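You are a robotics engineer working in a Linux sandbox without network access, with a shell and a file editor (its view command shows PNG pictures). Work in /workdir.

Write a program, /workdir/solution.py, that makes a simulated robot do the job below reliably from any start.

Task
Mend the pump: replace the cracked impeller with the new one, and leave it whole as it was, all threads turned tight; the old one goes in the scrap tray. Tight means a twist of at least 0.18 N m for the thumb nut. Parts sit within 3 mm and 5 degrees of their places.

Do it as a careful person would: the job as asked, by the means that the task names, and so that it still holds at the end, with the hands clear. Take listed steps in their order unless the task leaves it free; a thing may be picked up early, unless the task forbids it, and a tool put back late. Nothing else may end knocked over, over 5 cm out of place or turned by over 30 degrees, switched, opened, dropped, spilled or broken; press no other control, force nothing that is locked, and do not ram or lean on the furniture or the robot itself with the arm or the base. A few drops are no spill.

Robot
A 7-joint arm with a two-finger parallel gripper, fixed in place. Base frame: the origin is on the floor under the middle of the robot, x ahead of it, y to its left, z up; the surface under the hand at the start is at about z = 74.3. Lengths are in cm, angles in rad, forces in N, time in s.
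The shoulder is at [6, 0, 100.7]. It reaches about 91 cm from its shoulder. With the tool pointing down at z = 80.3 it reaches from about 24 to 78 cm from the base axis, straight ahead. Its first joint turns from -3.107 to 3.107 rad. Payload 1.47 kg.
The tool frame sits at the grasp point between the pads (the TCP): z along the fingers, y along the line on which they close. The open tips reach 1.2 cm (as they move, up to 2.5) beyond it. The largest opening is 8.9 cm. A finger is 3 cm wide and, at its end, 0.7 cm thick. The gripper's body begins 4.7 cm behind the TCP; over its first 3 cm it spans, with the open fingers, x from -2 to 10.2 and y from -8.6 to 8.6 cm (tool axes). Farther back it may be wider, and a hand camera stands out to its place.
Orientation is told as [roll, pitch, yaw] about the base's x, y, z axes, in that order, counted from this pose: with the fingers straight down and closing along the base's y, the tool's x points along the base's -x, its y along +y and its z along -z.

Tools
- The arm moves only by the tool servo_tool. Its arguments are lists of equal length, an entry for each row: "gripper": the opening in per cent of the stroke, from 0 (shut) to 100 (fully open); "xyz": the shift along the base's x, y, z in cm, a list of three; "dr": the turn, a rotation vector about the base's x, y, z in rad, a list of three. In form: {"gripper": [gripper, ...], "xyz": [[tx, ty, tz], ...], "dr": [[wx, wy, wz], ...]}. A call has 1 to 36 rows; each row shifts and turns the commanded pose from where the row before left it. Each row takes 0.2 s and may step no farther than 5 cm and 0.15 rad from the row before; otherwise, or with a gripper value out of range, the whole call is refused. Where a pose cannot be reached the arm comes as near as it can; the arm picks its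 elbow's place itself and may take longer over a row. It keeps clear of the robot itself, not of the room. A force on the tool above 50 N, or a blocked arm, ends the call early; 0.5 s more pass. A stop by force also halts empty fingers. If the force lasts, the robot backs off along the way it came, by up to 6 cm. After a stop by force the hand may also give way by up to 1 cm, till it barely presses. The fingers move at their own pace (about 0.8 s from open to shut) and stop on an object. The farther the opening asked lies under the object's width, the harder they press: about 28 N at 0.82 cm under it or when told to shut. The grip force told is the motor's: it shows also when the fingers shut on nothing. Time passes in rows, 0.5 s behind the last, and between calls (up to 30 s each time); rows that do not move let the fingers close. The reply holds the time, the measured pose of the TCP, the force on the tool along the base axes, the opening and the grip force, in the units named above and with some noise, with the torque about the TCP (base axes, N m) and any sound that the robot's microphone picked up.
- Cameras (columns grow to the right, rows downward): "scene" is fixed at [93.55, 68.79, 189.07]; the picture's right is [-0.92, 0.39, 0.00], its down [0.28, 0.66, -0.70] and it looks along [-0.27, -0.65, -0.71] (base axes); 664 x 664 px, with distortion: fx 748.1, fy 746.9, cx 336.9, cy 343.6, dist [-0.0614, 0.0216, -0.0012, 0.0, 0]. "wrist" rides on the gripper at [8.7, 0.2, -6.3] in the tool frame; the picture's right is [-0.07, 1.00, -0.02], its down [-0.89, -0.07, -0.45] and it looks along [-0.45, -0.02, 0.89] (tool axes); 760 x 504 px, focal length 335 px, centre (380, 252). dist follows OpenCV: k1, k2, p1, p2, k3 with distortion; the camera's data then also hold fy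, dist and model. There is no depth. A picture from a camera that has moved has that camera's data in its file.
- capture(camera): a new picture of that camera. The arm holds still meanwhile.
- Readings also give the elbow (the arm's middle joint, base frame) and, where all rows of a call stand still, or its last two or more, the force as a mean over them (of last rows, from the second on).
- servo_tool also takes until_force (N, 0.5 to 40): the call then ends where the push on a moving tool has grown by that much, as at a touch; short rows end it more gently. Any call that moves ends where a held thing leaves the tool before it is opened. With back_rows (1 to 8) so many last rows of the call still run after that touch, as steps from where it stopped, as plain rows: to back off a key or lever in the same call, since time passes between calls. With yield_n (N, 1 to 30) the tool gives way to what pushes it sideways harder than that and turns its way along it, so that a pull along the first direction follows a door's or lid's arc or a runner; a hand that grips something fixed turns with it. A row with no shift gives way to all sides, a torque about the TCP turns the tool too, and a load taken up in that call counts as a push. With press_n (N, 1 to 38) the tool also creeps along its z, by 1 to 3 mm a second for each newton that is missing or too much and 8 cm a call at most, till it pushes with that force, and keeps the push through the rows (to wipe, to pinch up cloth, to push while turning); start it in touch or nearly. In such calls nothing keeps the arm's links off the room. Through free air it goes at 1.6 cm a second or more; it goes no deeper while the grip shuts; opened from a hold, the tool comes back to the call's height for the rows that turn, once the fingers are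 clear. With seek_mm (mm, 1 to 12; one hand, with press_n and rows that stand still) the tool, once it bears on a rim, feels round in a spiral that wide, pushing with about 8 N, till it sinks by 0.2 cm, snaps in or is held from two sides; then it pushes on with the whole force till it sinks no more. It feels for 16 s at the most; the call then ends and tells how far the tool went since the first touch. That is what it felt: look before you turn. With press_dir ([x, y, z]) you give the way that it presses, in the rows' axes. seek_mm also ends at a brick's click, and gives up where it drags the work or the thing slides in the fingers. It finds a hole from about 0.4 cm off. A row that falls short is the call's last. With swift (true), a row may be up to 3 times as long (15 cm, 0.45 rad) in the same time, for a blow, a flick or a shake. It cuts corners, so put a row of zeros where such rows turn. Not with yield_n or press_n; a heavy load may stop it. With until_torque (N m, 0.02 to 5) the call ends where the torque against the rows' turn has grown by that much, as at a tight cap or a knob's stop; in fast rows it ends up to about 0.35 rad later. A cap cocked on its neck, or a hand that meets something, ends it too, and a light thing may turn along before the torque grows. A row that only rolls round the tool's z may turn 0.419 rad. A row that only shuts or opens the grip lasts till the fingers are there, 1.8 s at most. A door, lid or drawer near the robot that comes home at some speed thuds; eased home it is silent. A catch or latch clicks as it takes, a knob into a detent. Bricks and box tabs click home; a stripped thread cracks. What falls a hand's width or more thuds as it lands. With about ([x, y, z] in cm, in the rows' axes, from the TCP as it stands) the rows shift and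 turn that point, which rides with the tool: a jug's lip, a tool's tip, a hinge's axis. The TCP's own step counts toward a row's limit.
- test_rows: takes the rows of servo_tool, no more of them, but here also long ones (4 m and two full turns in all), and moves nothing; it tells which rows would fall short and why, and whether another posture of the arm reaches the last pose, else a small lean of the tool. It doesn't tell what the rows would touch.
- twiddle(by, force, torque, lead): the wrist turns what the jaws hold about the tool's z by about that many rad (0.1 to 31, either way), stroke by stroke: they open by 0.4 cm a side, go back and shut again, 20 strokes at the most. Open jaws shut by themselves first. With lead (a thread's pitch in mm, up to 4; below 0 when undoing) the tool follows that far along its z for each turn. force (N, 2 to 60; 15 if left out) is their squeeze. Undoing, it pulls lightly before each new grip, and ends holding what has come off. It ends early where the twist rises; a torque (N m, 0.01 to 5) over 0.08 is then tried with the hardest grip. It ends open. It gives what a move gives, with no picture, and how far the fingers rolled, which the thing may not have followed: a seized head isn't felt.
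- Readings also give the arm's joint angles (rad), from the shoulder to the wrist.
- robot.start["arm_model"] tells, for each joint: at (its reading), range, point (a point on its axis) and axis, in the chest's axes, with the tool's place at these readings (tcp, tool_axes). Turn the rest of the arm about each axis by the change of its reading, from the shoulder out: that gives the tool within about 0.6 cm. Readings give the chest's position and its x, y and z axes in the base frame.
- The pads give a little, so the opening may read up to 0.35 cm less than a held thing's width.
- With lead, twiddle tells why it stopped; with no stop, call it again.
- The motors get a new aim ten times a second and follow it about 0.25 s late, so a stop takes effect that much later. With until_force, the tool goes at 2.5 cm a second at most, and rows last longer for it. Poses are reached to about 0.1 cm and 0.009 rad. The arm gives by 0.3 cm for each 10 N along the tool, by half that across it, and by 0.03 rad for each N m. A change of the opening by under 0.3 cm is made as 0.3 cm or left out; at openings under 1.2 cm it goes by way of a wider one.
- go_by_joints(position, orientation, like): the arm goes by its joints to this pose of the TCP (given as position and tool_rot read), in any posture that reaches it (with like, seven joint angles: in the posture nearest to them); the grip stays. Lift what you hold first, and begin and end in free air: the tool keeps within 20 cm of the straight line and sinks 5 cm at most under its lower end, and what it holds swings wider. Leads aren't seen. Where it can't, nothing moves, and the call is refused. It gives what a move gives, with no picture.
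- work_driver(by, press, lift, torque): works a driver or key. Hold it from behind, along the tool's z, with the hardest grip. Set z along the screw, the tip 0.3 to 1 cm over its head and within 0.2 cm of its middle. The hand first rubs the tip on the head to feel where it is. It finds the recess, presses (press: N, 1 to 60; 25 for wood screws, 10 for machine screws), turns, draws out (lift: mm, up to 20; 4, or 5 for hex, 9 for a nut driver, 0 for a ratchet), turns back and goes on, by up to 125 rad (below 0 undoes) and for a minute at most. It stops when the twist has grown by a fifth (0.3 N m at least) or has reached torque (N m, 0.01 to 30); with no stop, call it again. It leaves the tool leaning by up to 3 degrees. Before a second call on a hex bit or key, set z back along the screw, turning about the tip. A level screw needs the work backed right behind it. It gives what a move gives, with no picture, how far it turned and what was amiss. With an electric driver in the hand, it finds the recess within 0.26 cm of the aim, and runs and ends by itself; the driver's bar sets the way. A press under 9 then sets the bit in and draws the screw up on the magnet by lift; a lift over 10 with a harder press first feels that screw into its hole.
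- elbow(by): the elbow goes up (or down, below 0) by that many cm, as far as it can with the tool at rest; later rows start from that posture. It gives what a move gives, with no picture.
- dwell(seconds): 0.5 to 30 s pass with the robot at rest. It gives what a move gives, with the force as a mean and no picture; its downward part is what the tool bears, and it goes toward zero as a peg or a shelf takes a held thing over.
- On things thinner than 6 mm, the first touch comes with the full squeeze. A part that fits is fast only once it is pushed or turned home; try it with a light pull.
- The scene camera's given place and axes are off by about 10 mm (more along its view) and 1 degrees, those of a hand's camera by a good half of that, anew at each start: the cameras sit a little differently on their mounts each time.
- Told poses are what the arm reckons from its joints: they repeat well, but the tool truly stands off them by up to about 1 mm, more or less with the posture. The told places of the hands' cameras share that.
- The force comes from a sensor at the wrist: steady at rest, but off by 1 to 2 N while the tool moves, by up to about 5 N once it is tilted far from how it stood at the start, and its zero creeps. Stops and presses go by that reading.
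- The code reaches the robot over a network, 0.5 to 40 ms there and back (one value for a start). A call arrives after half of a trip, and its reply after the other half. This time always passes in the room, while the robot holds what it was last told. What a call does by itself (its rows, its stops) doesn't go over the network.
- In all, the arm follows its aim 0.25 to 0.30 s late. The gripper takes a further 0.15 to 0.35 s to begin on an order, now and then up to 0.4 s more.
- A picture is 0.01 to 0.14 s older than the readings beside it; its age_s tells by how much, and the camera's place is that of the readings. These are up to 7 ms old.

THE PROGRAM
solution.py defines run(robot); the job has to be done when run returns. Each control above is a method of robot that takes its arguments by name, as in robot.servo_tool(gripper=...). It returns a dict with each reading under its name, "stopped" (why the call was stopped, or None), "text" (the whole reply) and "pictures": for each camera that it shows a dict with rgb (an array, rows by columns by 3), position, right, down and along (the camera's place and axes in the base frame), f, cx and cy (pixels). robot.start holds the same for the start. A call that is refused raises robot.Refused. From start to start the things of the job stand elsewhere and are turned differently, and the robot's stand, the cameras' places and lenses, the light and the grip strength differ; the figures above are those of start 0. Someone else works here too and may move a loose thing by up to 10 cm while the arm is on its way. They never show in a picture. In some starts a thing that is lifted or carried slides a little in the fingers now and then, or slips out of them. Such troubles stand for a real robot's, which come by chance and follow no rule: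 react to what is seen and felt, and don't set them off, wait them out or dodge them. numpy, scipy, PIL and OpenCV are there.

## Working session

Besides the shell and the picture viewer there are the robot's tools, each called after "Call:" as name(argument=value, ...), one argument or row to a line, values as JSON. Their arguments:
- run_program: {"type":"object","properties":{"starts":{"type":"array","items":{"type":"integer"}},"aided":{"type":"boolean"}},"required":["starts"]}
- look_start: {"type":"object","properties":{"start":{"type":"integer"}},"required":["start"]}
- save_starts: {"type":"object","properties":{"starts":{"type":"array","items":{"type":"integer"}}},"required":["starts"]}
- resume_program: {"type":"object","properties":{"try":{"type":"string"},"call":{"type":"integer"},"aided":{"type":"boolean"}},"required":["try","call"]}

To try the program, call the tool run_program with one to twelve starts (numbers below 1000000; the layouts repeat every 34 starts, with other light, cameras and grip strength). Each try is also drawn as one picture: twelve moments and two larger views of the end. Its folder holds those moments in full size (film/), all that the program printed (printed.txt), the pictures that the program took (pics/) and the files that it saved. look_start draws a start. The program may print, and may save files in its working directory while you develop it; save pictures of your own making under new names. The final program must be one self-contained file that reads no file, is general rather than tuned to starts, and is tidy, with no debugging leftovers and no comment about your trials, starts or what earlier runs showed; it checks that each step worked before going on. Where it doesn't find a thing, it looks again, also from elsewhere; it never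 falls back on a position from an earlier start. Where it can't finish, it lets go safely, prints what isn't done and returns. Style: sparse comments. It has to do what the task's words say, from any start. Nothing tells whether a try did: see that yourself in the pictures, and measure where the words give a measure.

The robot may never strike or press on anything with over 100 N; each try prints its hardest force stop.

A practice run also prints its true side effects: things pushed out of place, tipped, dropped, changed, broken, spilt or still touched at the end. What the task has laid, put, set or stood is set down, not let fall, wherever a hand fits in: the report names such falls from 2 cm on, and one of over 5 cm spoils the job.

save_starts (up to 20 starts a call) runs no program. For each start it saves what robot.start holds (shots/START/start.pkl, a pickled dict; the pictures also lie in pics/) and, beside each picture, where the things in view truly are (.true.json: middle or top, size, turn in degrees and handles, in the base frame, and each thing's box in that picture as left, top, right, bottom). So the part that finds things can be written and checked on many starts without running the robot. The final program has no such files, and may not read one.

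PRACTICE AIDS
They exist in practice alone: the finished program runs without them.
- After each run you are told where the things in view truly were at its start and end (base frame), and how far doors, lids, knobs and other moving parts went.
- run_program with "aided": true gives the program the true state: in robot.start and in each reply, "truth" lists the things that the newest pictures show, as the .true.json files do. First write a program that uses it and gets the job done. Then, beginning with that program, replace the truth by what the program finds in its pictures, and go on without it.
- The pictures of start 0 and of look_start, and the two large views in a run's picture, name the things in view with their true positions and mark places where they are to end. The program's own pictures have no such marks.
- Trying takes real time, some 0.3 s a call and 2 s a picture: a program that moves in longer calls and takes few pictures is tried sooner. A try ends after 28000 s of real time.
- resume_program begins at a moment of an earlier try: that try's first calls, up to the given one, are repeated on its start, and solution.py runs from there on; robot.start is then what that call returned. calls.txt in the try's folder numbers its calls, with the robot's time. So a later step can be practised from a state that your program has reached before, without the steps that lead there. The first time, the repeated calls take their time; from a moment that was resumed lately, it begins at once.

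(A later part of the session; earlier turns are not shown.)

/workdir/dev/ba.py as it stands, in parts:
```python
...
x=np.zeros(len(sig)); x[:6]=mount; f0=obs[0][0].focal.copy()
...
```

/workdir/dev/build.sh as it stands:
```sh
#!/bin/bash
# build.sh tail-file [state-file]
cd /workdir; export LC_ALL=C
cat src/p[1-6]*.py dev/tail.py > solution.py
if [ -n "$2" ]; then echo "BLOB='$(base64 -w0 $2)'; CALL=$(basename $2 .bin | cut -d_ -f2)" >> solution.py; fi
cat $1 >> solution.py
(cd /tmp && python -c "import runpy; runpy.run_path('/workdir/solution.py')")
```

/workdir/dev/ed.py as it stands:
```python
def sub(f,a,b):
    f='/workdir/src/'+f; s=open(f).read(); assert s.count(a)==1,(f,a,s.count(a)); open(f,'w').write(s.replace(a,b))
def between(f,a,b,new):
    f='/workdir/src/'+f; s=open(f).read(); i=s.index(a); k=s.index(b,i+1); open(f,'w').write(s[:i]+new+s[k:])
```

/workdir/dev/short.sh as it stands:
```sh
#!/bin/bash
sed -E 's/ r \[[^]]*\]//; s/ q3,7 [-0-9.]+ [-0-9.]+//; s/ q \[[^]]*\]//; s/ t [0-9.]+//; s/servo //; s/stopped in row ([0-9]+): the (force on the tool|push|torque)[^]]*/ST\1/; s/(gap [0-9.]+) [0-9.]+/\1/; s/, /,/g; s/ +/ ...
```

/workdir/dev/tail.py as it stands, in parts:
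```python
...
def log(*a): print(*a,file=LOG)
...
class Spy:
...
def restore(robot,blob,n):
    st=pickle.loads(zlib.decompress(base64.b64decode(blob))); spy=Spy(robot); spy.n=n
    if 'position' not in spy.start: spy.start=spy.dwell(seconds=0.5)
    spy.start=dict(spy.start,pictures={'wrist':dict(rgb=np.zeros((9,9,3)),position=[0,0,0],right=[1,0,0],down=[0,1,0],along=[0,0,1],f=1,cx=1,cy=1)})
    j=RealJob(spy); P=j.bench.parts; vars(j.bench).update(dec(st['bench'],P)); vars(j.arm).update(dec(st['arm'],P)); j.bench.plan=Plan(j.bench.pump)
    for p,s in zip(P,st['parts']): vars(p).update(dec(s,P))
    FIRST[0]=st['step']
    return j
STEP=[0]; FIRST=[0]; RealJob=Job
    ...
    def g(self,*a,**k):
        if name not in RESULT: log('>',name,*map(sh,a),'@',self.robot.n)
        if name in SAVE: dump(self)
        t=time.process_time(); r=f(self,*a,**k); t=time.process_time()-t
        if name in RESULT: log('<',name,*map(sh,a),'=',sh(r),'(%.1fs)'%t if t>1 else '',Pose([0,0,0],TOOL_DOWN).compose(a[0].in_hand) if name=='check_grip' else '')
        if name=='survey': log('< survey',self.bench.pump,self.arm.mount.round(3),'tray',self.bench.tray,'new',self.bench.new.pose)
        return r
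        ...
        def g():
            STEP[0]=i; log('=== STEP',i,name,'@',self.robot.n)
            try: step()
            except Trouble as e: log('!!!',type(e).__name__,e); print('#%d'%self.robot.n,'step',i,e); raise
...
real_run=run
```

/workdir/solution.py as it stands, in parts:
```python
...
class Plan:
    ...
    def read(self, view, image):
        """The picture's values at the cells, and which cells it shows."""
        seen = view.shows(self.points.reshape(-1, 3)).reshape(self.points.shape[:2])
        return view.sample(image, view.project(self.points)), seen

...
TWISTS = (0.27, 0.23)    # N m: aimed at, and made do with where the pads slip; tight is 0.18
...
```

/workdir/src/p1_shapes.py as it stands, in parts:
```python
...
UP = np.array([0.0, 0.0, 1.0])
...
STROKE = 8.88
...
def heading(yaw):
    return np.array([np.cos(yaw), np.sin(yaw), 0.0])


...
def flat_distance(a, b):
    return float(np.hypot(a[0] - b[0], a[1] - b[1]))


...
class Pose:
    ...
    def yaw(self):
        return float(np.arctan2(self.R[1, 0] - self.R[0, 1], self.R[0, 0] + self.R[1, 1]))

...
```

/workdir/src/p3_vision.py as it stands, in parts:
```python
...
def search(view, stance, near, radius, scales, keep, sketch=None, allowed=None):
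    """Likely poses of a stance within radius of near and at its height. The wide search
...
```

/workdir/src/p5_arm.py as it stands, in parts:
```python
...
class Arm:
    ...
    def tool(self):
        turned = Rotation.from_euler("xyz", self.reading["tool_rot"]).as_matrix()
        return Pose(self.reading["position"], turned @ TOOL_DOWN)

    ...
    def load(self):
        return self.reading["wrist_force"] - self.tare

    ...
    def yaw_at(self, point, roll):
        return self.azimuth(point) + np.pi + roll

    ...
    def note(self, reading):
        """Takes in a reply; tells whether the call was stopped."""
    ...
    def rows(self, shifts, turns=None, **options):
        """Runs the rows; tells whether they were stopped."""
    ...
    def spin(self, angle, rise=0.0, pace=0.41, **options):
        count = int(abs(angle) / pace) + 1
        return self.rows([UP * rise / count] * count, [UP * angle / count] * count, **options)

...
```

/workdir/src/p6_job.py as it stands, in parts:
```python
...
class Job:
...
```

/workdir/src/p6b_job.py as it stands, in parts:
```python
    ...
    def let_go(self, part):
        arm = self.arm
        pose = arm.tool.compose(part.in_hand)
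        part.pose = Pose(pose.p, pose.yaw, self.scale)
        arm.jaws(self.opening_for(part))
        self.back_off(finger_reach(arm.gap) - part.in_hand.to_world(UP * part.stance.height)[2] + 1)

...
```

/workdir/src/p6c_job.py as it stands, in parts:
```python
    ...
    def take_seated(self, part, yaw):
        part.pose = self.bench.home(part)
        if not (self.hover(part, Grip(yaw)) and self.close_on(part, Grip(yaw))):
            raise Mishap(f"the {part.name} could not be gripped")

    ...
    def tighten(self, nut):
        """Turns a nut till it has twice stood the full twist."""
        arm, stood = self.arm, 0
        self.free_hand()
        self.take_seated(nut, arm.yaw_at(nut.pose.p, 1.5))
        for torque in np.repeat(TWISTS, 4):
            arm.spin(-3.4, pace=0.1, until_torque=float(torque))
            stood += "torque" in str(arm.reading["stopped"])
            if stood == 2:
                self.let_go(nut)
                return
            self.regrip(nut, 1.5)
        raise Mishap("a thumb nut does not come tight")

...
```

```bash
cd /workdir; cat > dev/x4.py <<'PYEOF'
def run(robot):
    job=restore(robot,BLOB,CALL); arm=job.arm
    def true(nut):
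        T=[t for c in ('wrist',) for t in job.robot.capture(camera=c)['truth'] if t['name']=='thumb nut' and flat_distance(t['centre'],nut.pose.p)<2]
        return T[0]
    for nut,sense in zip(job.bench.nuts,(-1,1)):
        job.take_seated(nut,arm.yaw_at(nut.pose.p,0.0)); print(true(nut)); r0=arm.roll; out=[]
        for k in range(14):
            arm.rows(np.zeros((2,3)),[UP*sense*0.012]*2)
            out.append((round(float(np.degrees(arm.roll-r0)),1),arm.twist,true(nut)['yaw']))
            if abs(arm.twist)>0.33: break
        print(out); job.let_go(nut)
PYEOF
ls runs/023_start29/state_* | sort -t_ -k3 -n | tail -1; dev/build.sh dev/x4.py $(ls runs/023_start29/state_* | sort -t_ -k3 -n | tail -1); grep -A40 "STEP 12" runs/023_start29/log.txt | dev/short.sh | tail -14
```

```text
runs/023_start29/state_514.bin
< hover thumb nutB G(3.84,0.00,0.00) = True 
 #505 2 [-0.15,-0.11,-0.58,-0.0] p [48.29,-43.61,94.38] F [0.2,0.0,0.9] T -0.02 gap 3.76 
 #506 7 [-0.04,0.01,-1.75,-0.0] {'_force': 4} p [48.27,-43.6,92.68] F [-0.1,0.3,0.5] T -0.02 gap 3.76 
 #507 1 [0.0,0.0,0.0,0.0] p [48.27,-43.6,92.69] F [1.0,-0.7,0.7] T -0.07 gap 2.69 
< close_on thumb nutB G(3.84,0.00,0.00) = True 
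 #508 35 [0.0,0.0,0.0,-3.4] {'torque': 0.27} p [48.27,-43.61,92.63] F [-0.4,0.9,0.4] T -0.15 gap 2.64 ['ST2]
 #509 1 [0.0,0.0,0.0,0.0] p [48.28,-43.62,92.74] F [0.0,-0.1,0.2] T -0.02 gap 3.76 
 #510 1 [0.0,0.0,-0.11,0.04] p [48.25,-43.62,92.59] F [0.2,0.1,0.6] T -0.02 gap 3.76 
 #511 1 [0.0,0.0,0.0,0.0] p [48.26,-43.63,92.59] F [-0.5,0.7,0.9] T 0.0 gap 2.64 
 #512 35 [0.0,0.0,0.0,-3.4] {'torque': 0.27} p [48.25,-43.62,92.57] F [0.6,-0.1,0.5] T -0.2 gap 2.64 ['ST2]
 #513 1 [0.0,0.0,0.0,0.0] p [48.26,-43.62,92.57] F [0.1,0.0,0.7] T -0.03 gap 3.76 
 #514 5 [0.01,-0.0,2.28,-0.0] p [48.24,-43.6,94.84] F [-0.2,0.2,0.7] T -0.03 gap 3.76 
> withdraw @ 514
 #515 3 [0.01,-0.0,4.33,0.0] p [48.25,-43.61,99.15] F [0.2,0.1,0.5] T -0.02 gap 3.76 
```

Call:
resume_program(
  try="023_start29",
  call=514,
  aided=true,
)

```text
start 29: the program ran to its end; ended at 992 s after 53 calls; force stops 0; side effects: none; picture: runs/024_start29/film.png
truly, at the start (base frame, cm): new impeller middle [23.3, -46.1, 75.4], turned 104.0 degrees; pump housing middle [51.0, -37.0, 88.8], turned -131.0 degrees; pump strainer middle [52.8, -38.5, 90.7], turned -131.0 degrees; thumb nut middle [57.2, -33.4, 90.6], turned -131.0 degrees; thumb nut middle [48.3, -43.6, 90.6], turned -131.0 degrees; sump scrap top [38.5, -58.7, 74.4], turned -154.0 degrees
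truly, at the end (base frame, cm): pump housing middle [50.9, -36.9, 88.8], turned -131.0 degrees; pump strainer middle [52.7, -38.4, 90.7], turned -131.0 degrees; thumb nut middle [57.2, -33.4, 90.7], turned -95.0 degrees; thumb nut middle [48.3, -43.6, 90.7], turned -126.0 degrees; cracked impeller middle [38.3, -58.7, 75.8], turned -131.0 degrees; sump scrap top [38.5, -58.7, 74.4], turned -154.0 degrees; scrap tray middle [38.5, -58.7, 75.3], turned -154.0 degrees; leaflet middle [84.0, -34.8, 86.6], turned -114.0 degrees
{'name': 'thumb nut', 'centre': [57.2, -33.4, 90.7], 'size': [2.7, 2.7, 1.7], 'yaw': -93.0, 'tilt': 0, 'foot_top_z': [89.8, 91.5]}
[(-0.8, 0.17, -93.0), (-2.0, 0.17, -93.0), (-3.5, 0.16, -93.0), (-5.0, 0.13, -94.0), (-6.4, 0.1, -94.0), (-7.7, 0.08, -94.0), (-9.1, 0.07, -94.0), (-10.9, -0.08, -94.0), (-11.9, 0.06, -94.0), (-13.0, 0.14, -94.0), (-14.5, 0.19, -94.0), (-15.8, 0.28, -94.0), (-17.2, 0.28, -94.0), (-18.5, 0.35, -95.0)]
{'name': 'thumb nut', 'centre': [48.3, -43.6, 90.7], 'size': [2.7, 2.7, 1.7], 'yaw': -127.0, 'tilt': 0, 'foot_top_z': [89.8, 91.5]}
[(0.6, -0.35, -126.0)]
```

```bash
cd /workdir; cat > dev/x4.py <<'PYEOF'
def run(robot):
    job=restore(robot,BLOB,CALL); arm=job.arm
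    def true(nut):
        T=[t for c in ('wrist',) for t in job.robot.capture(camera=c)['truth'] if t['name']=='thumb nut' and flat_distance(t['centre'],nut.pose.p)<2]
        return int(T[0]['yaw'])
    for nut in job.bench.nuts:
        job.take_seated(nut,arm.yaw_at(nut.pose.p,0.0)); print('after run-down',true(nut)); arm.spin(0.3,pace=0.05); out=[]
        for k in range(36):
            arm.rows(np.zeros((2,3)),[-UP*0.014]*2)
            out.append('%d:%.2f'%(true(nut),arm.twist))
            if abs(arm.twist)>0.33: break
        print(*out); job.let_go(nut)
PYEOF
grep "STEP 11" runs/023_start29/log.txt; n=$(grep "STEP 11" runs/023_start29/log.txt | sed 's/.*@ //'); dev/build.sh dev/x4.py runs/023_start29/state_$n.bin
```

```text
=== STEP 11 tighten the first thumb nut @ 483
```

Call:
resume_program(
  try="023_start29",
  call=483,
  aided=true,
)

```text
start 29: the program ran to its end; ended at 976 s after 99 calls; force stops 0; side effects: none; picture: runs/025_start29/film.png
truly, at the start (base frame, cm): new impeller middle [23.3, -46.1, 75.4], turned 104.0 degrees; pump housing middle [51.0, -37.0, 88.8], turned -131.0 degrees; pump strainer middle [52.8, -38.5, 90.7], turned -131.0 degrees; thumb nut middle [57.2, -33.4, 90.6], turned -131.0 degrees; thumb nut middle [48.3, -43.6, 90.6], turned -131.0 degrees; sump scrap top [38.5, -58.7, 74.4], turned -154.0 degrees
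truly, at the end (base frame, cm): pump housing middle [50.9, -36.9, 88.8], turned -131.0 degrees; pump strainer middle [52.7, -38.4, 90.7], turned -131.0 degrees; thumb nut middle [57.2, -33.4, 90.7], turned -93.0 degrees; thumb nut middle [48.3, -43.6, 90.7], turned -125.0 degrees; cracked impeller middle [38.3, -58.7, 75.8], turned -131.0 degrees; sump scrap top [38.5, -58.7, 74.4], turned -154.0 degrees; scrap tray middle [38.5, -58.7, 75.3], turned -154.0 degrees; leaflet middle [84.0, -34.8, 86.6], turned -114.0 degrees
after run-down -79
-63:0.01 -65:0.00 -66:0.00 -68:0.00 -69:0.01 -71:0.01 -73:0.00 -74:0.02 -76:0.01 -78:0.01 -79:0.03 -81:0.02 -82:0.00 -83:-0.02 -85:0.09 -86:0.17 -88:0.27 -89:0.22 -90:0.06 -91:0.33 -93:0.34
after run-down -120
-105:0.00 -106:0.01 -108:0.01 -109:0.01 -111:0.04 -113:-0.07 -114:0.01 -116:0.05 -117:0.10 -119:0.07 -120:0.07 -121:0.04 -123:0.23 -124:0.28 -125:0.34
```

```bash
cd /workdir; for d in runs/02[23]_*; do echo -n "${d#runs/} $(grep -A25 'STEP 12' $d/log.txt | grep torque | head -1 | sed -E 's/.*gap [0-9.]+ ([0-9.]+).*/\1/') $(grep -A99 'STEP 11' $d/log.txt | grep "'torque'" | sed -E 's/.*in row ([0-9]+).*/\1/' | cut -c1-3| tr '\n' ' '); "; done; echo; cat runs/02[23]_*/log.txt | grep -o "\['.*" | sed -E 's/[0-9.]+/N/g' | sort | uniq -c | sort -rn | cut -c1-200 | head -20
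cat > dev/x4.py <<'PYEOF'
def run(robot):
    job=restore(robot,BLOB,CALL); arm=job.arm
    def true(nut):
        T=[t for c in ('wrist',) for t in job.robot.capture(camera=c)['truth'] if t['name']=='thumb nut' and flat_distance(t['centre'],nut.pose.p)<2]
        return int(T[0]['yaw'])
    for nut in job.bench.nuts:
        job.take_seated(nut,arm.yaw_at(nut.pose.p,2.5)); print('end',true(nut)); out=[]
        for k in range(16):
            arm.spin(-0.3,pace=0.06)
            out.append('%d:%.2f'%(true(nut),arm.twist))
        print(*out); job.let_go(nut)
PYEOF
```

```text
022_start0 27.9 4 4 6 3 ; 022_start11 28.7 5 6 3 4 ; 022_start13 28.0 3 3 3 2 ; 022_start15 27.8 4 6 3 4 ; 023_start1 28.6 6 2 5 5 ; 023_start19 27.9 3 3 2 5 ; 023_start20 28.1 5 3 3 3 ; 023_start21 28.2 3 3 3 2 ; 023_start22 27.5 3 2 2 3 ; 023_start23 28.3 3 3 3 3 ; 023_start24 27.6 6 2 3 3 ; 023_start26 27.9 5 5 4 3 ; 023_start27 28.1 3 4 5 5 ; 023_start28 27.9 3 4 2 3 ; 023_start29 27.5 3 4 2 2 ; 023_start7 28.0 3 3 4 3 ; 
    209 ['stopped in row N: the force on the tool changed by as much as was asked; the commanded pose now lies on the r']
     96 ['stopped in row N: the torque grew by the amount asked; the commanded pose is now the measured one']
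     61 ['stopped in row N: the force on the tool changed by as much as was asked; the commanded pose now lies on the ro']
      5 ['stopped in row N: the held thing left the tool; the commanded pose is now the measured one']
      4 ['heard: thud', 'stopped: the held thing left the tool; the commanded pose is now the measured one']
      1 ['heard: thud', 'stopped in row N: the held thing left the tool; the commanded pose is now the measured one']
```

```bash
cd /workdir; dev/build.sh dev/x4.py runs/023_start29/state_514.bin
```

```text
(no output)
```

Call:
resume_program(
  try="023_start29",
  call=514,
  aided=true,
)

```text
start 29: the program ran to its end; ended at 1041 s after 89 calls; force stops 0; side effects: none; picture: runs/026_start29/film.png
truly, at the start (base frame, cm): new impeller middle [23.3, -46.1, 75.4], turned 104.0 degrees; pump housing middle [51.0, -37.0, 88.8], turned -131.0 degrees; pump strainer middle [52.8, -38.5, 90.7], turned -131.0 degrees; thumb nut middle [57.2, -33.4, 90.6], turned -131.0 degrees; thumb nut middle [48.3, -43.6, 90.6], turned -131.0 degrees; sump scrap top [38.5, -58.7, 74.4], turned -154.0 degrees
truly, at the end (base frame, cm): pump housing middle [50.9, -36.9, 88.8], turned -131.0 degrees; pump strainer middle [52.7, -38.4, 90.7], turned -131.0 degrees; thumb nut middle [57.2, -33.4, 90.7], turned -99.0 degrees; thumb nut middle [48.3, -43.6, 90.7], turned -131.0 degrees; cracked impeller middle [38.3, -58.7, 75.8], turned -131.0 degrees; sump scrap top [38.5, -58.7, 74.4], turned -154.0 degrees; scrap tray middle [38.5, -58.7, 75.3], turned -154.0 degrees; leaflet middle [84.0, -34.8, 86.6], turned -114.0 degrees
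end -93
-95:0.27 -95:0.10 -95:0.26 -95:0.00 -96:0.17 -96:0.32 -96:0.17 -97:0.35 -97:0.12 -97:0.20 -97:-0.11 -98:0.21 -98:0.20 -98:0.19 -98:0.39 -99:0.10
end -127
-128:0.03 -128:0.42 -128:0.11 -129:0.30 -129:0.07 -129:0.23 -129:0.12 -129:0.19 -130:0.28 -130:0.11 -130:0.34 -130:0.11 -130:0.30 -131:0.09 -131:0.11 -131:0.25
```

```bash
cd /workdir; python - <<'PYEOF'
exec(open('/workdir/dev/ed.py').read())
sub('p6c_job.py',"till it has twice stood the full twist","till it has stood the full twist three times")
sub('p6c_job.py',"np.repeat(TWISTS, 4)","np.repeat(TWISTS, 5)")
sub('p6c_job.py',"stood == 2","stood == 3")
PYEOF
cat > dev/clean.sh <<'EOF'
#!/bin/bash
cd /workdir; export LC_ALL=C
cat src/p[1-6]*.py > solution.py
(cd /tmp && python -c "import runpy; runpy.run_path('/workdir/solution.py')"); wc solution.py
EOF
chmod +x dev/clean.sh; dev/clean.sh; rm -rf src_bak3; cp -r src src_bak3
```

```text
 1744  9062 79561 solution.py
```

Call:
run_program(
  starts=[1001,2002],
)

```text
start 1001: the program ran to its end; ended at 979 s after 535 calls; force stops 0; side effects: none; picture: runs/027_start1001/film.png
truly, at the start (base frame, cm): new impeller middle [44.5, -25.8, 74.8], turned 10.0 degrees; pump housing middle [60.6, -29.7, 87.9], turned -128.0 degrees; pump strainer middle [62.4, -31.1, 89.7], turned -128.0 degrees; thumb nut middle [66.4, -25.9, 89.6], turned -128.0 degrees; thumb nut middle [58.4, -36.3, 89.6], turned -128.0 degrees; sump scrap top [59.2, -54.1, 73.9], turned -163.0 degrees
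truly, at the end (base frame, cm): pump housing middle [60.6, -29.6, 87.9], turned -128.0 degrees; pump strainer middle [62.4, -31.0, 89.7], turned -128.0 degrees; thumb nut middle [66.4, -25.9, 89.6], turned 51.0 degrees; thumb nut middle [58.4, -36.3, 89.6], turned 61.0 degrees; cracked impeller middle [58.7, -54.1, 75.2], turned -95.0 degrees; sump scrap top [59.2, -54.1, 73.9], turned -163.0 degrees; scrap tray middle [59.2, -54.1, 74.8], turned -163.0 degrees; leaflet middle [86.9, -32.1, 85.9], turned -130.0 degrees
The pump is mended, and the cracked impeller is in the scrap tray.

start 2002: the program ran to its end; ended at 864 s after 481 calls; force stops 0; side effects: none; picture: runs/027_start2002/film.png
truly, at the start (base frame, cm): new impeller middle [33.5, -35.3, 74.3], turned -27.0 degrees; pump housing middle [57.7, -34.5, 86.2], turned -133.0 degrees; pump strainer middle [59.2, -35.9, 87.8], turned -133.0 degrees; thumb nut middle [63.3, -31.5, 87.8], turned -133.0 degrees; thumb nut middle [55.1, -40.3, 87.8], turned -133.0 degrees; sump scrap top [41.6, -47.3, 73.4], turned 90.0 degrees; scrap tray middle [41.6, -47.3, 74.3], turned 90.0 degrees
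truly, at the end (base frame, cm): pump housing middle [57.7, -34.6, 86.2], turned -133.0 degrees; pump strainer middle [59.1, -35.9, 87.9], turned -133.0 degrees; thumb nut middle [63.3, -31.5, 87.8], turned 47.0 degrees; thumb nut middle [55.1, -40.3, 87.8], turned 50.0 degrees; cracked impeller middle [41.5, -47.5, 74.6], turned -133.0 degrees; sump scrap top [41.6, -47.3, 73.4], turned 90.0 degrees; scrap tray middle [41.6, -47.3, 74.3], turned 90.0 degrees; leaflet middle [86.0, -36.1, 85.5], turned -133.0 degrees
The pump is mended, and the cracked impeller is in the scrap tray.
```

```bash
cd /workdir; grep -h -B1 "left the tool" runs/02[23]_*/log.txt | grep -v "^--" | grep "left the" | sed -E 's/ r \[.*//' | cut -c1-110; cat > dev/x5.py <<'PYEOF'
PDROP={'thumb nut':0.5}; PELSE=0.5
_fly=Arm.fly; RNG=[None]; COUNT={}; DROPS=[]
def fly(self,target):
    part=self.held
    if part and flat_distance(target.p,self.tool.p)>6:
        rng=RNG[0]=RNG[0] or np.random.default_rng(int(abs(self.mount[:3]).sum()*1e5))
        if rng.random()<PDROP.get(part.name,PELSE) and COUNT.get(STEP[0],0)<2:
            COUNT[STEP[0]]=COUNT.get(STEP[0],0)+1
            d=(target.p-self.tool.p)*rng.uniform(0.0,1.0); n=int(np.linalg.norm(d)/2.0)+4
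            tilt=heading(rng.uniform(0,6.3))*rng.uniform(0.0,0.2)
            self.robot.servo_tool(gripper=[0.0]*(n-3)+[min(100,100*(self.gap+1.5)/STROKE)]*3,xyz=[(d/n).tolist()]*n,dr=[(tilt/n).tolist()]*n)
            r=dict(self.robot.servo_tool(gripper=[0.0],xyz=[[0,0,0]],dr=[[0,0,0]]),stopped='left the tool'); log('SIMULATED DROP'); DROPS.append(STEP[0]); self.note(r)
    return _fly(self,target)
Arm.fly=fly
_print=print
def print(*a,**k):
    if 'file' in k or 'slipped' not in str(a[-1]): _print(*[str(x)[:110] for x in a] if 'file' not in k else a,**k)
_wd=Job.withdraw
def withdraw(self):
    _wd(self); log('TRUTH',[(t['name'],t['centre'],t.get('tilt')) for t in self.robot.capture(camera='scene').get('truth',[]) if 'centre' in t])
Job.withdraw=withdraw
def run(robot):
    real_run(Spy(robot)); print('drops in steps',*DROPS)
PYEOF
dev/build.sh dev/x5.py
```

```text
  #168 servo 16 [0.0, 0.0, 3.94, 0.0] {'_force': 15} t 344.6 p [60.14, -29.72, 95.38]
  #67 go_by 0  {'sition': [59.24, -18.22, 94.49]} t 149.2 p [59.76, -20.03, 93.54]
  #267 servo 6 [0.01, 0.01, 3.0, 0.0]  t 476.1 p [44.95, -27.52, 81.8]
  #353 go_by 0  {'sition': [58.91, -35.41, 94.46]} t 614.4 p [59.53, -32.7, 94.47]
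  #86 servo 5 [0.0, 0.0, 2.0, 0.0]  t 185.9 p [54.76, -19.72, 94.08]
  #155 servo 6 [0.02, -0.07, -18.29, -0.01] {'_force': 5} t 335.5 p [70.47, -1.44, 83.4]
  #397 servo 7 [0.0, 0.0, 15.79, -0.0]  t 731.4 p [68.56, -9.93, 92.07]
  #180 servo 6 [0.07, -0.07, -18.67, -0.0] {'_force': 5} t 351.4 p [58.08, -13.8, 83.32]
  #126 go_by 0  {'sition': [55.35, -25.08, 96.12]} t 258.3 p [55.77, -26.38, 95.77]
  #352 go_by 0  {'sition': [57.99, -40.24, 96.01]} t 637.2 p [60.96, -24.05, 96.05]
```

Call:
run_program(
  starts=[102,105,108,111,114,117,120,123],
  aided=true,
)

```text
start 102: the program ran to its end; ended at 8298 s after 1488 calls; force stops 4, the hardest at 70 N; side effects: sump nut1 on the floor; picture: runs/028_start102/film.png
truly, at the start (base frame, cm): new impeller middle [24.9, -33.9, 75.6], turned 53.0 degrees; pump housing middle [58.4, -28.2, 89.0], turned -133.0 degrees; pump strainer middle [60.0, -29.8, 90.9], turned -133.0 degrees; thumb nut middle [64.7, -24.9, 90.9], turned -133.0 degrees; thumb nut middle [55.4, -34.6, 90.9], turned -133.0 degrees; sump scrap top [41.4, -40.6, 74.7], turned -129.0 degrees
truly, at the end (base frame, cm): pump housing middle [58.4, -28.2, 89.0], turned -133.0 degrees; pump strainer middle [60.1, -29.8, 90.9], turned 47.0 degrees; thumb nut middle [64.7, -24.9, 90.9], turned -63.0 degrees; cracked impeller middle [41.4, -40.7, 76.0], turned -104.0 degrees; sump scrap top [41.4, -40.6, 74.7], turned -129.0 degrees; leaflet middle [95.5, -24.8, 87.0], turned -143.0 degrees; scrap tray middle [41.4, -40.6, 75.5], turned -129.0 degrees; green round brick middle [88.4, 11.8, 75.4], turned -89.0 degrees
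#709 step 10 the hand can't get at the thumb nut
#897 step 10 the hand can't get at the thumb nut
#1093 step 10 the hand can't get at the thumb nut
#1310 step 10 the hand can't get at the thumb nut
#1482 step 10 the arm met something on its way
#1484 step 10 the arm met something on its way
#1486 step 10 the arm met something on its way
Stopped: the arm met something on its way. Not done: screw on the second thumb nut; tighten the first thumb nu
drops in steps 5 5 8 10

start 105: the program ran to its end; ended at 1998 s after 492 calls; force stops 0; side effects: sump housing on the floor; sump nut1 on the floor; picture: runs/028_start105/film.png
truly, at the start (base frame, cm): new impeller middle [12.1, -43.9, 74.4], turned -79.0 degrees; pump housing middle [41.2, -42.1, 87.1], turned -146.0 degrees; pump strainer middle [42.4, -43.9, 88.8], turned -146.0 degrees; thumb nut middle [47.7, -40.4, 88.8], turned -146.0 degrees; thumb nut middle [37.1, -47.5, 88.8], turned -146.0 degrees; sump scrap top [24.7, -56.8, 73.5], turned -168.0 degrees; scrap tray middle [24.7, -56.8, 74.4], turned -168.0 degrees
truly, at the end (base frame, cm): new impeller middle [12.1, -43.9, 74.4], turned -79.0 degrees; pump strainer middle [46.3, -24.6, 74.5], turned -146.0 degrees; thumb nut middle [54.7, -26.1, 73.9], turned 86.0 degrees; cracked impeller middle [42.4, -43.9, 86.7], turned -146.0 degrees; sump scrap top [24.7, -56.8, 73.5], turned -168.0 degrees; scrap tray middle [24.7, -56.8, 74.4], turned -168.0 degrees
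#277 step 2 the hand can't get at the thumb nut
#491 step 4 the housing is not to be seen
Stopped: the housing is not to be seen. Not done: take off the housing; put the cracked impeller in the tray; 
drops in steps 2 4

start 108: the program ran to its end; ended at 7617 s after 1252 calls; force stops 0; side effects: none; picture: runs/028_start108/film.png
truly, at the start (base frame, cm): new impeller middle [40.7, -32.2, 76.3], turned 99.0 degrees; pump housing middle [53.2, -25.4, 88.9], turned -120.0 degrees; pump strainer middle [55.2, -26.5, 90.7], turned -120.0 degrees; thumb nut middle [58.4, -21.0, 90.7], turned -120.0 degrees; thumb nut middle [51.9, -32.0, 90.7], turned -120.0 degrees; sump scrap top [50.5, -46.5, 75.4], turned -138.0 degrees
truly, at the end (base frame, cm): new impeller middle [40.7, -32.2, 76.3], turned 99.0 degrees; pump housing middle [53.2, -25.4, 88.9], turned -120.0 degrees; pump strainer middle [55.1, -26.5, 90.7], turned -120.0 degrees; thumb nut middle [59.3, -3.5, 75.8], turned 171.0 degrees; sump scrap top [50.5, -46.5, 75.4], turned -138.0 degrees; scrap tray middle [50.5, -46.5, 76.2], turned -138.0 degrees; leaflet middle [87.6, -24.9, 87.9], turned -113.0 degrees
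#298 step 2 the hand can't get at the thumb nut
#436 step 2 the hand can't get at the thumb nut
#572 step 2 the hand can't get at the thumb nut
#734 step 2 the hand can't get at the thumb nut
#890 step 2 the hand can't get at the thumb nut
#1048 step 2 the hand can't get at the thumb nut
#1251 step 2 the hand can't get at the thumb nut
Stopped: the hand can't get at the thumb nut. Not done: take off the second thumb nut; take off the strainer; 
drops in steps 2

start 111: the program ran to its end; ended at 5629 s after 1453 calls; force stops 1, the hardest at 50 N; side effects: sump impeller old on the floor; sump impeller old was dropped, not set down; picture: runs/028_start111/film.png
truly, at the start (base frame, cm): new impeller middle [26.2, -23.0, 75.6], turned 137.0 degrees; pump housing middle [44.4, -31.5, 88.3], turned -130.0 degrees; pump strainer middle [46.1, -32.9, 90.1], turned -130.0 degrees; thumb nut middle [50.2, -28.0, 90.0], turned -130.0 degrees; thumb nut middle [42.1, -37.8, 90.0], turned -130.0 degrees; sump scrap top [32.3, -50.7, 74.7], turned 33.0 degrees; scrap tray middle [32.3, -50.7, 75.6], turned 33.0 degrees
truly, at the end (base frame, cm): new impeller middle [26.2, -23.0, 75.6], turned 137.0 degrees; pump housing middle [55.7, -16.1, 76.2], turned -93.0 degrees; pump strainer middle [46.5, -6.7, 75.7], turned -39.0 degrees; thumb nut middle [54.1, -10.8, 75.1], turned 65.0 degrees; thumb nut middle [60.5, -10.5, 75.1], turned 81.0 degrees; sump scrap top [32.1, -51.0, 74.7], turned 32.0 degrees; leaflet middle [78.3, -38.2, 87.6], turned -128.0 degrees; scrap tray middle [32.1, -51.0, 75.6], turned 32.0 degrees
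#474 step 5 the hand can't get at the cracked impeller
#690 step 5 the hand can't get at the cracked impeller
#843 step 5 the hand can't get at the cracked impeller
#1044 step 5 the hand can't get at the cracked impeller
#1219 step 5 the hand can't get at the cracked impeller
#1433 step 5 the hand can't get at the cracked impeller
Stopped: the hand can't get at the cracked impeller. Not done: put the cracked impeller in the tray; fit the n
drops in steps 3 4 5 5

start 114: the program ran to its end; ended at 5760 s after 1922 calls; force stops 0; side effects: sump strainer on the floor; sump strainer was dropped, not set down; sump nut0 was dropped, not set down; picture: runs/028_start114/film.png
truly, at the start (base frame, cm): new impeller middle [10.2, -40.3, 74.4], turned -124.0 degrees; pump housing middle [30.3, -48.1, 88.1], turned -150.0 degrees; pump strainer middle [31.5, -50.2, 90.1], turned -150.0 degrees; thumb nut middle [37.4, -46.7, 90.0], turned -150.0 degrees; thumb nut middle [25.5, -53.6, 90.0], turned -150.0 degrees; sump scrap top [17.0, -62.9, 73.4], turned 126.0 degrees
truly, at the end (base frame, cm): new impeller middle [31.5, -50.2, 87.8], turned 29.0 degrees; pump housing middle [30.2, -48.1, 88.1], turned -150.0 degrees; thumb nut middle [40.7, -33.8, 73.9], turned 158.0 degrees; thumb nut middle [47.1, -29.5, 73.9], turned -72.0 degrees; cracked impeller middle [17.4, -63.8, 74.8], turned -150.0 degrees; sump scrap top [17.0, -62.9, 73.4], turned 126.0 degrees; scrap tray middle [17.0, -62.9, 74.3], turned 126.0 degrees; leaflet middle [64.3, -57.5, 86.1], turned -143.0 degrees
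#311 step 6 the hand can't get at the new impeller
#689 step 8 the hand can't get at the strainer
#905 step 8 the hand can't get at the strainer
#1101 step 8 the hand can't get at the strainer
#1320 step 8 the hand can't get at the strainer
#1540 step 8 the hand can't get at the strainer
#1719 step 8 the hand can't get at the strainer
#1919 step 8 the hand can't get at the strainer
Stopped: the hand can't get at the strainer. Not done: fit the strainer; screw on the first thumb nut; screw o
drops in steps 1 3 6 6 8

start 117: the program ran to its end; ended at 2825 s after 782 calls; force stops 0; side effects: sump nut1 on the floor; sump nut0 was dropped, not set down; sump nut1 was dropped, not set down; picture: runs/028_start117/film.png
truly, at the start (base frame, cm): new impeller middle [44.5, -25.8, 74.8], turned 10.0 degrees; pump housing middle [60.6, -29.7, 87.9], turned -128.0 degrees; pump strainer middle [62.4, -31.1, 89.7], turned -128.0 degrees; thumb nut middle [66.4, -25.9, 89.6], turned -128.0 degrees; thumb nut middle [58.4, -36.3, 89.6], turned -128.0 degrees; sump scrap top [59.2, -54.1, 73.9], turned -163.0 degrees
truly, at the end (base frame, cm): pump housing middle [60.6, -29.7, 87.9], turned -128.0 degrees; pump strainer middle [62.3, -31.1, 89.7], turned -128.0 degrees; thumb nut middle [66.4, -25.9, 89.6], turned -106.0 degrees; cracked impeller middle [58.8, -54.0, 75.2], turned -95.0 degrees; sump scrap top [59.2, -54.1, 73.9], turned -163.0 degrees; leaflet middle [86.9, -32.1, 85.9], turned -130.0 degrees
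#347 step 2 the hand can't get at the thumb nut
#781 step 10 a place is out of the arm's reach
Stopped: a place is out of the arm's reach. Not done: screw on the second thumb nut; tighten the first thumb n
drops in steps 1 2 6 6 8 9

start 120: the program ran to its end; ended at 6716 s after 1930 calls; force stops 1, the hardest at 50 N; side effects: sump strainer on the floor; sump nut1 on the floor; sump nut1 was dropped, not set down; sump strainer was dropped, not set down; sump housing was dropped, not set down; picture: runs/028_start120/film.png
truly, at the start (base frame, cm): new impeller middle [31.3, -29.4, 74.9], turned -97.0 degrees; pump housing middle [48.2, -38.3, 88.4], turned -136.0 degrees; pump strainer middle [49.8, -40.0, 90.3], turned -136.0 degrees; thumb nut middle [54.7, -35.3, 90.2], turned -136.0 degrees; thumb nut middle [45.0, -44.8, 90.2], turned -136.0 degrees; sump scrap top [35.1, -58.0, 73.9], turned -130.0 degrees
truly, at the end (base frame, cm): 
#332 step 2 the hand can't get at the thumb nut
#866 step 8 the hand can't get at the strainer
#1085 step 8 the hand can't get at the strainer
#1270 step 8 the hand can't get at the strainer
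#1489 step 8 the hand can't get at the strainer
#1709 step 8 the hand can't get at the strainer
#1929 step 8 the hand can't get at the strainer
Stopped: the hand can't get at the strainer. Not done: fit the strainer; screw on the first thumb nut; screw o
drops in steps 2 3 6 8 8

start 123: the program ran to its end; ended at 5318 s after 1629 calls; force stops 0; side effects: sump nut1 was dropped, not set down; sump housing was dropped, not set down; picture: runs/028_start123/film.png
truly, at the start (base frame, cm): new impeller middle [43.9, -30.5, 75.6], turned -61.0 degrees; pump housing middle [59.9, -26.3, 88.5], turned -130.0 degrees; pump strainer middle [61.6, -27.8, 90.4], turned -130.0 degrees; thumb nut middle [65.7, -22.8, 90.3], turned -130.0 degrees; thumb nut middle [57.5, -32.8, 90.3], turned -130.0 degrees; sump scrap top [51.0, -43.6, 74.7], turned -132.0 degrees; scrap tray middle [51.0, -43.6, 75.6], turned -132.0 degrees
truly, at the end (base frame, cm): new impeller middle [61.6, -27.8, 88.2], turned 50.0 degrees; pump housing middle [75.4, 2.7, 76.2], turned -13.0 degrees; pump strainer middle [55.3, -7.1, 75.7], turned -130.0 degrees; thumb nut middle [61.7, -7.8, 75.1], turned 114.0 degrees; thumb nut middle [72.7, -18.1, 75.6], turned 115.0 degrees; cracked impeller middle [51.5, -44.1, 76.3], turned 64.0 degrees; sump scrap top [51.1, -43.7, 74.7], turned -132.0 degrees; leaflet middle [91.9, -25.4, 86.6], turned -112.0 degrees; scrap tray middle [51.1, -43.7, 75.6], turned -132.0 degrees
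#535 step 7 the hand can't get at the housing
#753 step 7 the hand can't get at the housing
#971 step 7 the hand can't get at the housing
#1189 step 7 the hand can't get at the housing
#1409 step 7 the hand can't get at the housing
#1628 step 7 the hand can't get at the housing
Stopped: the hand can't get at the housing. Not done: fit the housing; fit the strainer; screw on the first th
drops in steps 2 5 7 7
```

```bash
cd /workdir; for s in 102 105 108 111 114 117 120 123; do echo "== $s"; python - $s <<'PYEOF'
import sys,re
L=open('/workdir/runs/028_start%s/log.txt'%sys.argv[1]).read().split('\n')
for i,l in enumerate(L):
    if l=='SIMULATED DROP':
        a=L[i-2]; g=lambda l,p:(re.search(p,l) or [0,''])[1]
        out=[g(a,r'(#\d+)'),'d',g(a,r'servo \d+ (\[[^]]*\])'),'p',g(a,r' p (\[[^]]*\])'),'gap',g(a,r'gap ([\d.]+)'),[('thud' in x) for x in L[i-2:i+2] if x[:3]=='  #'].__repr__().replace('False','-').replace('True','T')]
        S=[x for x in L[i:i+60] if x.startswith('< seek') and 'True' not in x][:2]
        print(*out,'|',' | '.join(re.sub(r' yaw.*','',x[8:]).replace('thumb ','').replace(' impeller','') for x in S))
print([x for x in L if x.startswith('TRUTH')][0][:0])
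PYEOF
done 2>&1 | sed 's/, /,/g' | cut -c1-200
```

```text
== 102
#195 d [-1.65,-0.95,0.08,0.0] p [58.73,-30.81,98.73] gap 3.37 [-,-,-] | cracked = 0.35 st0.00 <[57.6,-31.19,89.88] | cracked = 0.64 st2.56 <[57.89,-31.19,87.14]
#216 d [-15.07,-8.76,1.45,0.0] p [42.97,-39.9,99.32] gap 7.56 [T,-,-] | cracked = 0.80 st0.00 <[44.32,-27.29,74.37] | cracked = 0.78 st0.00 <[44.36,-27.33,74.38]
#344 d [1.79,-7.72,-0.02,0.0] p [57.01,-16.18,97.73] gap 6.96 [T,-,-] | strainer = 0.68 st3.14 <[50.04,-8.94,74.36] | strainer = 0.53 st3.14 <[49.95,-8.91,74.36]
#490 d [-10.15,-25.03,-0.02,0.0] p [57.67,-28.93,97.32] gap 4.19 [T,T,-] | nutB = 0.31 st0.00 <[64.16,-24.48,91.68] | nutB = 0.53 st0.00 <[63.11,-25.51,91.61]

== 105
#159 d [6.77,12.82,-0.02,0.0] p [43.89,-34.62,95.08] gap 4.03 [T,T,-] | nutB = 0.46 st0.89 <[79.08,-41.42,73.07] | nutB = 0.44 st1.57 <[46.59,-35.91,74.18]
#369 d [6.66,5.21,0.01,0.0] p [49.0,-38.66,97.05] gap 5.33 [-,T,-] | housing = 0.31 st0.00 <[45.85,-41.31,85.22] | housing = 0.25 st0.00 <[41.49,-41.3,85.23]

== 108
#138 d [1.53,22.45,0.07,0.0] p [53.49,-9.45,96.78] gap 4.05 [T,-,-] | nutB = 0.37 st1.57 <[53.57,-23.25,90.7] | nutB = 0.29 st1.57 <[61.36,-21.68,92.12]

== 111
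#172 d [-0.3,11.04,-0.0,0.0] p [45.89,-21.72,96.62] gap 6.67 [T,-,-] | strainer = 0.79 st3.14 <[44.38,-10.62,74.39] | strainer = 0.61 st3.14 <[44.37,-10.65,74.39]
#195 d [7.91,24.81,-0.05,0.0] p [54.14,-8.04,98.39] gap 5.33 [T,-,-] | housing = 0.75 st0.00 <[57.91,-16.06,74.39] | housing = 0.75 st0.00 <[57.92,-16.14,74.42]
#223 d [-5.14,-6.45,0.33,0.0] p [41.21,-39.49,97.86] gap 3.25 [-,-,-] | cracked = 0.73 st2.56 <[39.45,-47.37,74.4] | cracked = 0.37 st0.00 <[40.41,-47.26,74.4]
#255 d [-1.69,-0.81,0.19,0.0] p [43.46,-45.27,97.24] gap 7.2 [T,T,-] | cracked = 0.44 st2.56 <[45.41,-39.85,75.51] | cracked = 0.47 st2.56 <[42.67,-39.76,75.51]

== 114
#84 d [3.53,7.15,0.03,0.0] p [40.99,-39.74,96.41] gap 4.28 [T,-,-] | nutA = 0.80 st0.00 <[40.55,-33.63,73.04] | nutA = 0.72 st3.14 <[40.67,-33.66,73.04]
#171 d [7.55,19.97,0.01,0.0] p [39.05,-30.11,96.63] gap 7.13 [T,-,-] | strainer = 0.79 st0.00 <[38.35,-25.02,73.04] | strainer = 0.74 st0.00 <[38.26,-25.07,73.07]
#248 d [6.44,-2.98,0.01,0.0] p [16.61,-43.26,97.68] gap 3.4 [T,-,-] | new = 0.73 st2.56 <[17.54,-36.8,73.15] | new = 0.33 st2.56 <[16.56,-37.53,73.27]
#354 d [-2.64,-2.52,-0.0,0.0] p [23.49,-32.7,97.16] gap 7.69 [T,-,-] | new = 0.77 st0.00 <[15.21,-26.36,73.04] | new = 0.75 st0.00 <[15.28,-26.41,73.03]
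#467 d [-4.93,-18.67,-0.04,0.0] p [33.24,-43.71,96.72] gap 7.13 [-,-,-] | strainer = 0.42 st0.00 <[39.4,-51.92,86.2] | strainer = 0.51 st0.00 <[42.97,-16.7,73.04]

== 117
#92 d [-0.14,0.91,0.0,0.0] p [66.36,-25.14,96.04] gap 4.12 [T,-,-] | nutA = 0.85 st3.14 <[70.55,-14.38,73.55] | nutA = 0.72 st3.14 <[70.5,-14.42,73.55]
#168 d [1.91,9.45,-0.0,0.0] p [60.42,-26.98,95.98] gap 4.08 [T,T,T] | nutB = 0.50 st1.57 <[55.16,-34.51,74.7] | nutB = 0.50 st0.89 <[82.91,-27.73,73.55]
#457 d [9.29,-2.71,-0.05,0.0] p [53.8,-28.58,97.18] gap 3.28 [T,-,-] | new = 0.88 st0.00 <[50.54,-22.83,73.55] | new = 0.83 st0.00 <[50.49,-22.82,73.54]
#474 d [0.44,-0.31,0.0,0.0] p [50.94,-23.13,97.29] gap 3.28 [T,-,-] | new = 0.87 st0.00 <[51.22,-23.19,73.55] | new = 0.84 st0.00 <[51.2,-23.2,73.54]
#580 d [-2.29,-19.76,-0.03,0.0] p [62.8,-27.77,96.29] gap 6.84 [-,-,-] | strainer = 0.42 st3.14 <[63.92,-28.29,89.72] | strainer = 0.39 st3.14 <[67.53,-35.65,86.07]
#670 d [-7.34,2.83,0.02,0.0] p [63.14,-11.59,95.96] gap 4.16 [T,-,-] | nutA = 0.85 st0.00 <[66.21,-11.34,73.55] | nutA = 0.74 st0.00 <[66.2,-11.29,73.55]

== 120
#150 d [3.41,7.13,0.0,0.0] p [48.46,-37.74,96.62] gap 4.21 [T,T,T] | nutB = 0.42 st0.89 <[81.12,-35.11,73.5] | nutB = 0.42 st0.89 <[55.34,-46.12,89.19]
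#397 d [1.57,19.11,-0.04,0.0] p [51.42,-20.9,97.03] gap 7.05 [T,-,-] | strainer = 0.75 st3.14 <[45.49,-11.56,73.5] | strainer = 0.56 st3.14 <[45.46,-11.59,73.51]
#474 d [2.38,-1.55,-0.01,0.0] p [34.05,-29.82,98.12] gap 3.36 [T,-,-] | new = 0.47 st2.56 <[30.45,-25.87,73.5] | new = 0.79 st2.56 <[30.41,-25.94,73.5]
#626 d [-5.46,-0.85,-0.03,0.0] p [50.2,-16.99,97.54] gap 7.83 [T,-,-] | strainer = 0.76 st3.14 <[41.63,-14.16,73.5] | strainer = 0.62 st3.14 <[41.62,-14.23,73.53]
#645 d [0.3,-0.17,0.0,0.0] p [41.96,-14.35,97.52] gap 7.83 [T,T,-] | strainer = 0.40 st3.14 <[-0.19,-53.87,73.5] | strainer = 0.44 st0.00 <[74.41,-42.85,73.5]

== 123
#126 d [7.49,23.42,0.05,0.0] p [65.15,-9.46,96.66] gap 4.09 [T,-,-] | nutB = 0.84 st0.00 <[64.94,-10.97,74.35] | nutB = 0.76 st0.00 <[64.97,-11.0,74.35]
#192 d [-0.53,-0.78,0.04,0.0] p [61.33,-28.62,98.1] gap 3.29 [T,-,-] | cracked = 0.42 st0.00 <[32.26,-39.89,74.35] | cracked = 0.42 st2.56 <[78.51,-36.02,74.35]
#298 d [-2.72,-8.12,-0.02,0.0] p [67.7,-9.5,98.71] gap 5.39 [T,-,-] | housing = 0.63 st0.00 <[66.98,-11.79,75.2] | housing = 0.55 st0.00 <[67.02,-11.83,75.37]
#313 d [-2.77,-7.64,-0.01,0.0] p [64.63,-19.41,98.77] gap 5.39 [-,-,-] | housing = 0.45 st0.00 <[37.92,-70.15,74.35] | housing = 0.33 st0.00 <[61.77,-27.56,88.62]
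```

```bash
cd /workdir; cat > dev/where.py <<'PYEOF'
import sys,glob,json,re
d,name=sys.argv[1:3]; last=None
fs=sorted(glob.glob(f'/workdir/runs/{d}/pics/*.true.json'),key=lambda f:int(f.split('/')[-1].split('_')[0])); seen={}
for f in fs:
    for t in json.load(open(f))['things']:
        if name in t['name'] and 'centre' in t: seen.setdefault((tuple(t['centre']),t.get('tilt')),[]).append(f.split('/')[-1].split('_')[0])
print(len(fs),*['%s t%s x%d from %s;'%(list(k[0]),k[1],len(v),v[0]) for k,v in seen.items()])
PYEOF
ls runs/028_start108/pics | head -5; ls runs/028_start108/pics | wc -l; python dev/where.py 028_start108 nut; grep TRUTH runs/028_start108/log.txt | cut -c1-600; cat > dev/hi.sh <<'EOF'
#!/bin/bash
# hi.sh run from-call lines
awk -v n="$2" '$1=="#"n{f=1} f' /workdir/runs/$1/log.txt | grep -v "^  #" | sed -E 's/ s [0-9.]+>/>/; s/thumb //; s/ impeller//; s/, /,/g; s/ tilt 0.0//; s/ \([0-9.]+s\)//; s/ +/ /g; s/\[G.*\] =/../' | grep -v -E "^< (hover|close_on|is_square|set_down).*= True|^> (locate|come_over)|True \[st.*= (-|0\.[0-2])" | head -$3 | cut -c1-110
EOF
chmod +x dev/hi.sh; dev/hi.sh 028_start123 313 24; grep -n "force on the tool rose\|above 50\|blocked" runs/028_start102/log.txt runs/028_start111/log.txt runs/028_start120/log.txt | dev/short.sh 260 | head;  cat runs/028_*/log.txt | grep -o "\['.*" | sed -E 's/[0-9.]+/N/g' | sort | uniq -c | sort -rn | cut -c1-170 | head -20
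```

```text
000_scene.json
000_scene.png
000_wrist.json
000_wrist.png
003_wrist.json
980
0
TRUTH [('new impeller', [40.7, -32.2, 76.3], 0), ('pump housing', [53.2, -25.4, 88.9], 0), ('pump strainer', [55.1, -26.5, 90.7], 0), ('thumb nut', [59.3, -3.5, 75.8], 0), ('scrap tray', [50.5, -46.5, 76.2], 0), ('leaflet', [87.6, -24.9, 87.9], 0)]
SIMULATED DROP
!!! Mishap the housing slipped from the fingers
=== STEP 7 fit the housing @ 315
< seek housing = 0.45 st0.00 <[37.92,-70.15,74.35] yaw 99.9> 
< seek housing = 0.33 st0.00 <[61.77,-27.56,88.62] yaw 55.0> 
< seek housing = 0.46 st0.00 <[74.72,2.25,74.35] yaw -9.3> 
< seek housing = 0.39 st0.00 <[55.59,-26.85,89.33] yaw 64.5> 
< seek housing = 0.39 st0.00 <[73.25,0.46,74.35] yaw 167.3> 
< seek housing = 0.53 st0.00 <[74.87,1.09,74.35] yaw -12.8> 
< seek housing = 0.41 st0.00 <[36.33,21.2,74.35] yaw 77.4> 
< seek housing = 0.25 st0.00 <[31.88,-70.68,74.35] yaw 74.4> 
< seek housing = 0.44 st0.00 <[74.75,0.49,74.35] yaw 160.2> 
< seek housing = 0.43 st0.00 <[74.86,2.48,74.35] yaw 172.7> 
< choose_grip housing [] = G(2.92,0.00,0.00) 
< seek housing = 0.31 st0.00 <[73.51,0.85,74.34] yaw 87.2> 
< seek housing True [st0.00] = 0.32 st0.00 <[74.61,0.67,74.35] yaw 167.4> 
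< seek housing = 0.33 st0.00 <[63.22,-23.87,86.76] yaw -146.3> 
< seek housing True [st0.00] = 0.32 st0.00 <[74.63,0.22,74.35] yaw 167.5> 
< seek housing = 0.36 st0.00 <[87.13,-20.25,74.35] yaw 5.8> 
< seek housing = 0.29 st0.00 <[74.95,0.82,74.35] yaw 166.5> 
< seek housing = 0.37 st0.00 <[76.95,-23.86,74.35] yaw -131.1> 
< seek housing True [st0.00] = 0.33 st0.00 <[73.36,0.32,74.35] yaw -106.6> 
< seek housing = 0.46 st0.00 <[75.2,0.75,75.2] yaw 167.2 tilt 0.6> 
< seek housing True [st0.00] = 0.45 st0.00 <[74.87,1.11,74.35] yaw -12.8> 
runs/028_start102/log.txt:2647: #1483 7 [1.64,-1.35,15.2,-0.0] p [67.92,-27.03,84.29] F [1.7,-0.2,-5.5] T 0.13 gap 3.76 ['stopped in row 6: the arm was blocked (hand on something outside); the commanded pose is now the measured one']
runs/028_start102/log.txt:2653: #1485 7 [1.65,-1.43,15.17,-0.0] p [67.84,-26.93,84.28] F [2.9,-1.0,-6.8] T 0.17 gap 3.8 ['stopped in row 6: the arm was blocked (hand on something outside); the commanded pose is now the measured one']
runs/028_start102/log.txt:2657: #1487 7 [1.72,-1.5,15.14,-0.0] p [67.78,-26.74,84.33] F [1.3,0.2,-4.6] T 0.1 gap 3.76 ['stopped in row 6: the arm was blocked (hand on something outside); the commanded pose is now the measured one']
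     84 ['stopped in row N: the force on the tool changed by as much as was asked; the commanded pose now lies on the ro']
     59 ['stopped in row N: the force on the tool changed by as much as was asked; the commanded pose now lies on the r']
     28 ['heard: thud']
      5 ['heard: thud, thud']
      3 ['stopped: the force on the tool passed its limit at N N (the readings are from after the stop); the commanded ']
      3 ['stopped in row N: the force on the tool passed its limit at N N (the readings are from after the stop); the c']
      3 ['stopped in row N: the arm was blocked (hand on something outside); the commanded pose is now the measured one']
      2 ['stopped in row N: the torque grew by the amount asked; the commanded pose is now the measured one']
      2 ['heard: thud, thud, thud, thud']
      1 ['stopped in row N: the held thing left the tool; the commanded pose is now the measured one']
      1 ['heard: thud', 'stopped: the held thing left the tool; the commanded pose is now the measured one']
```

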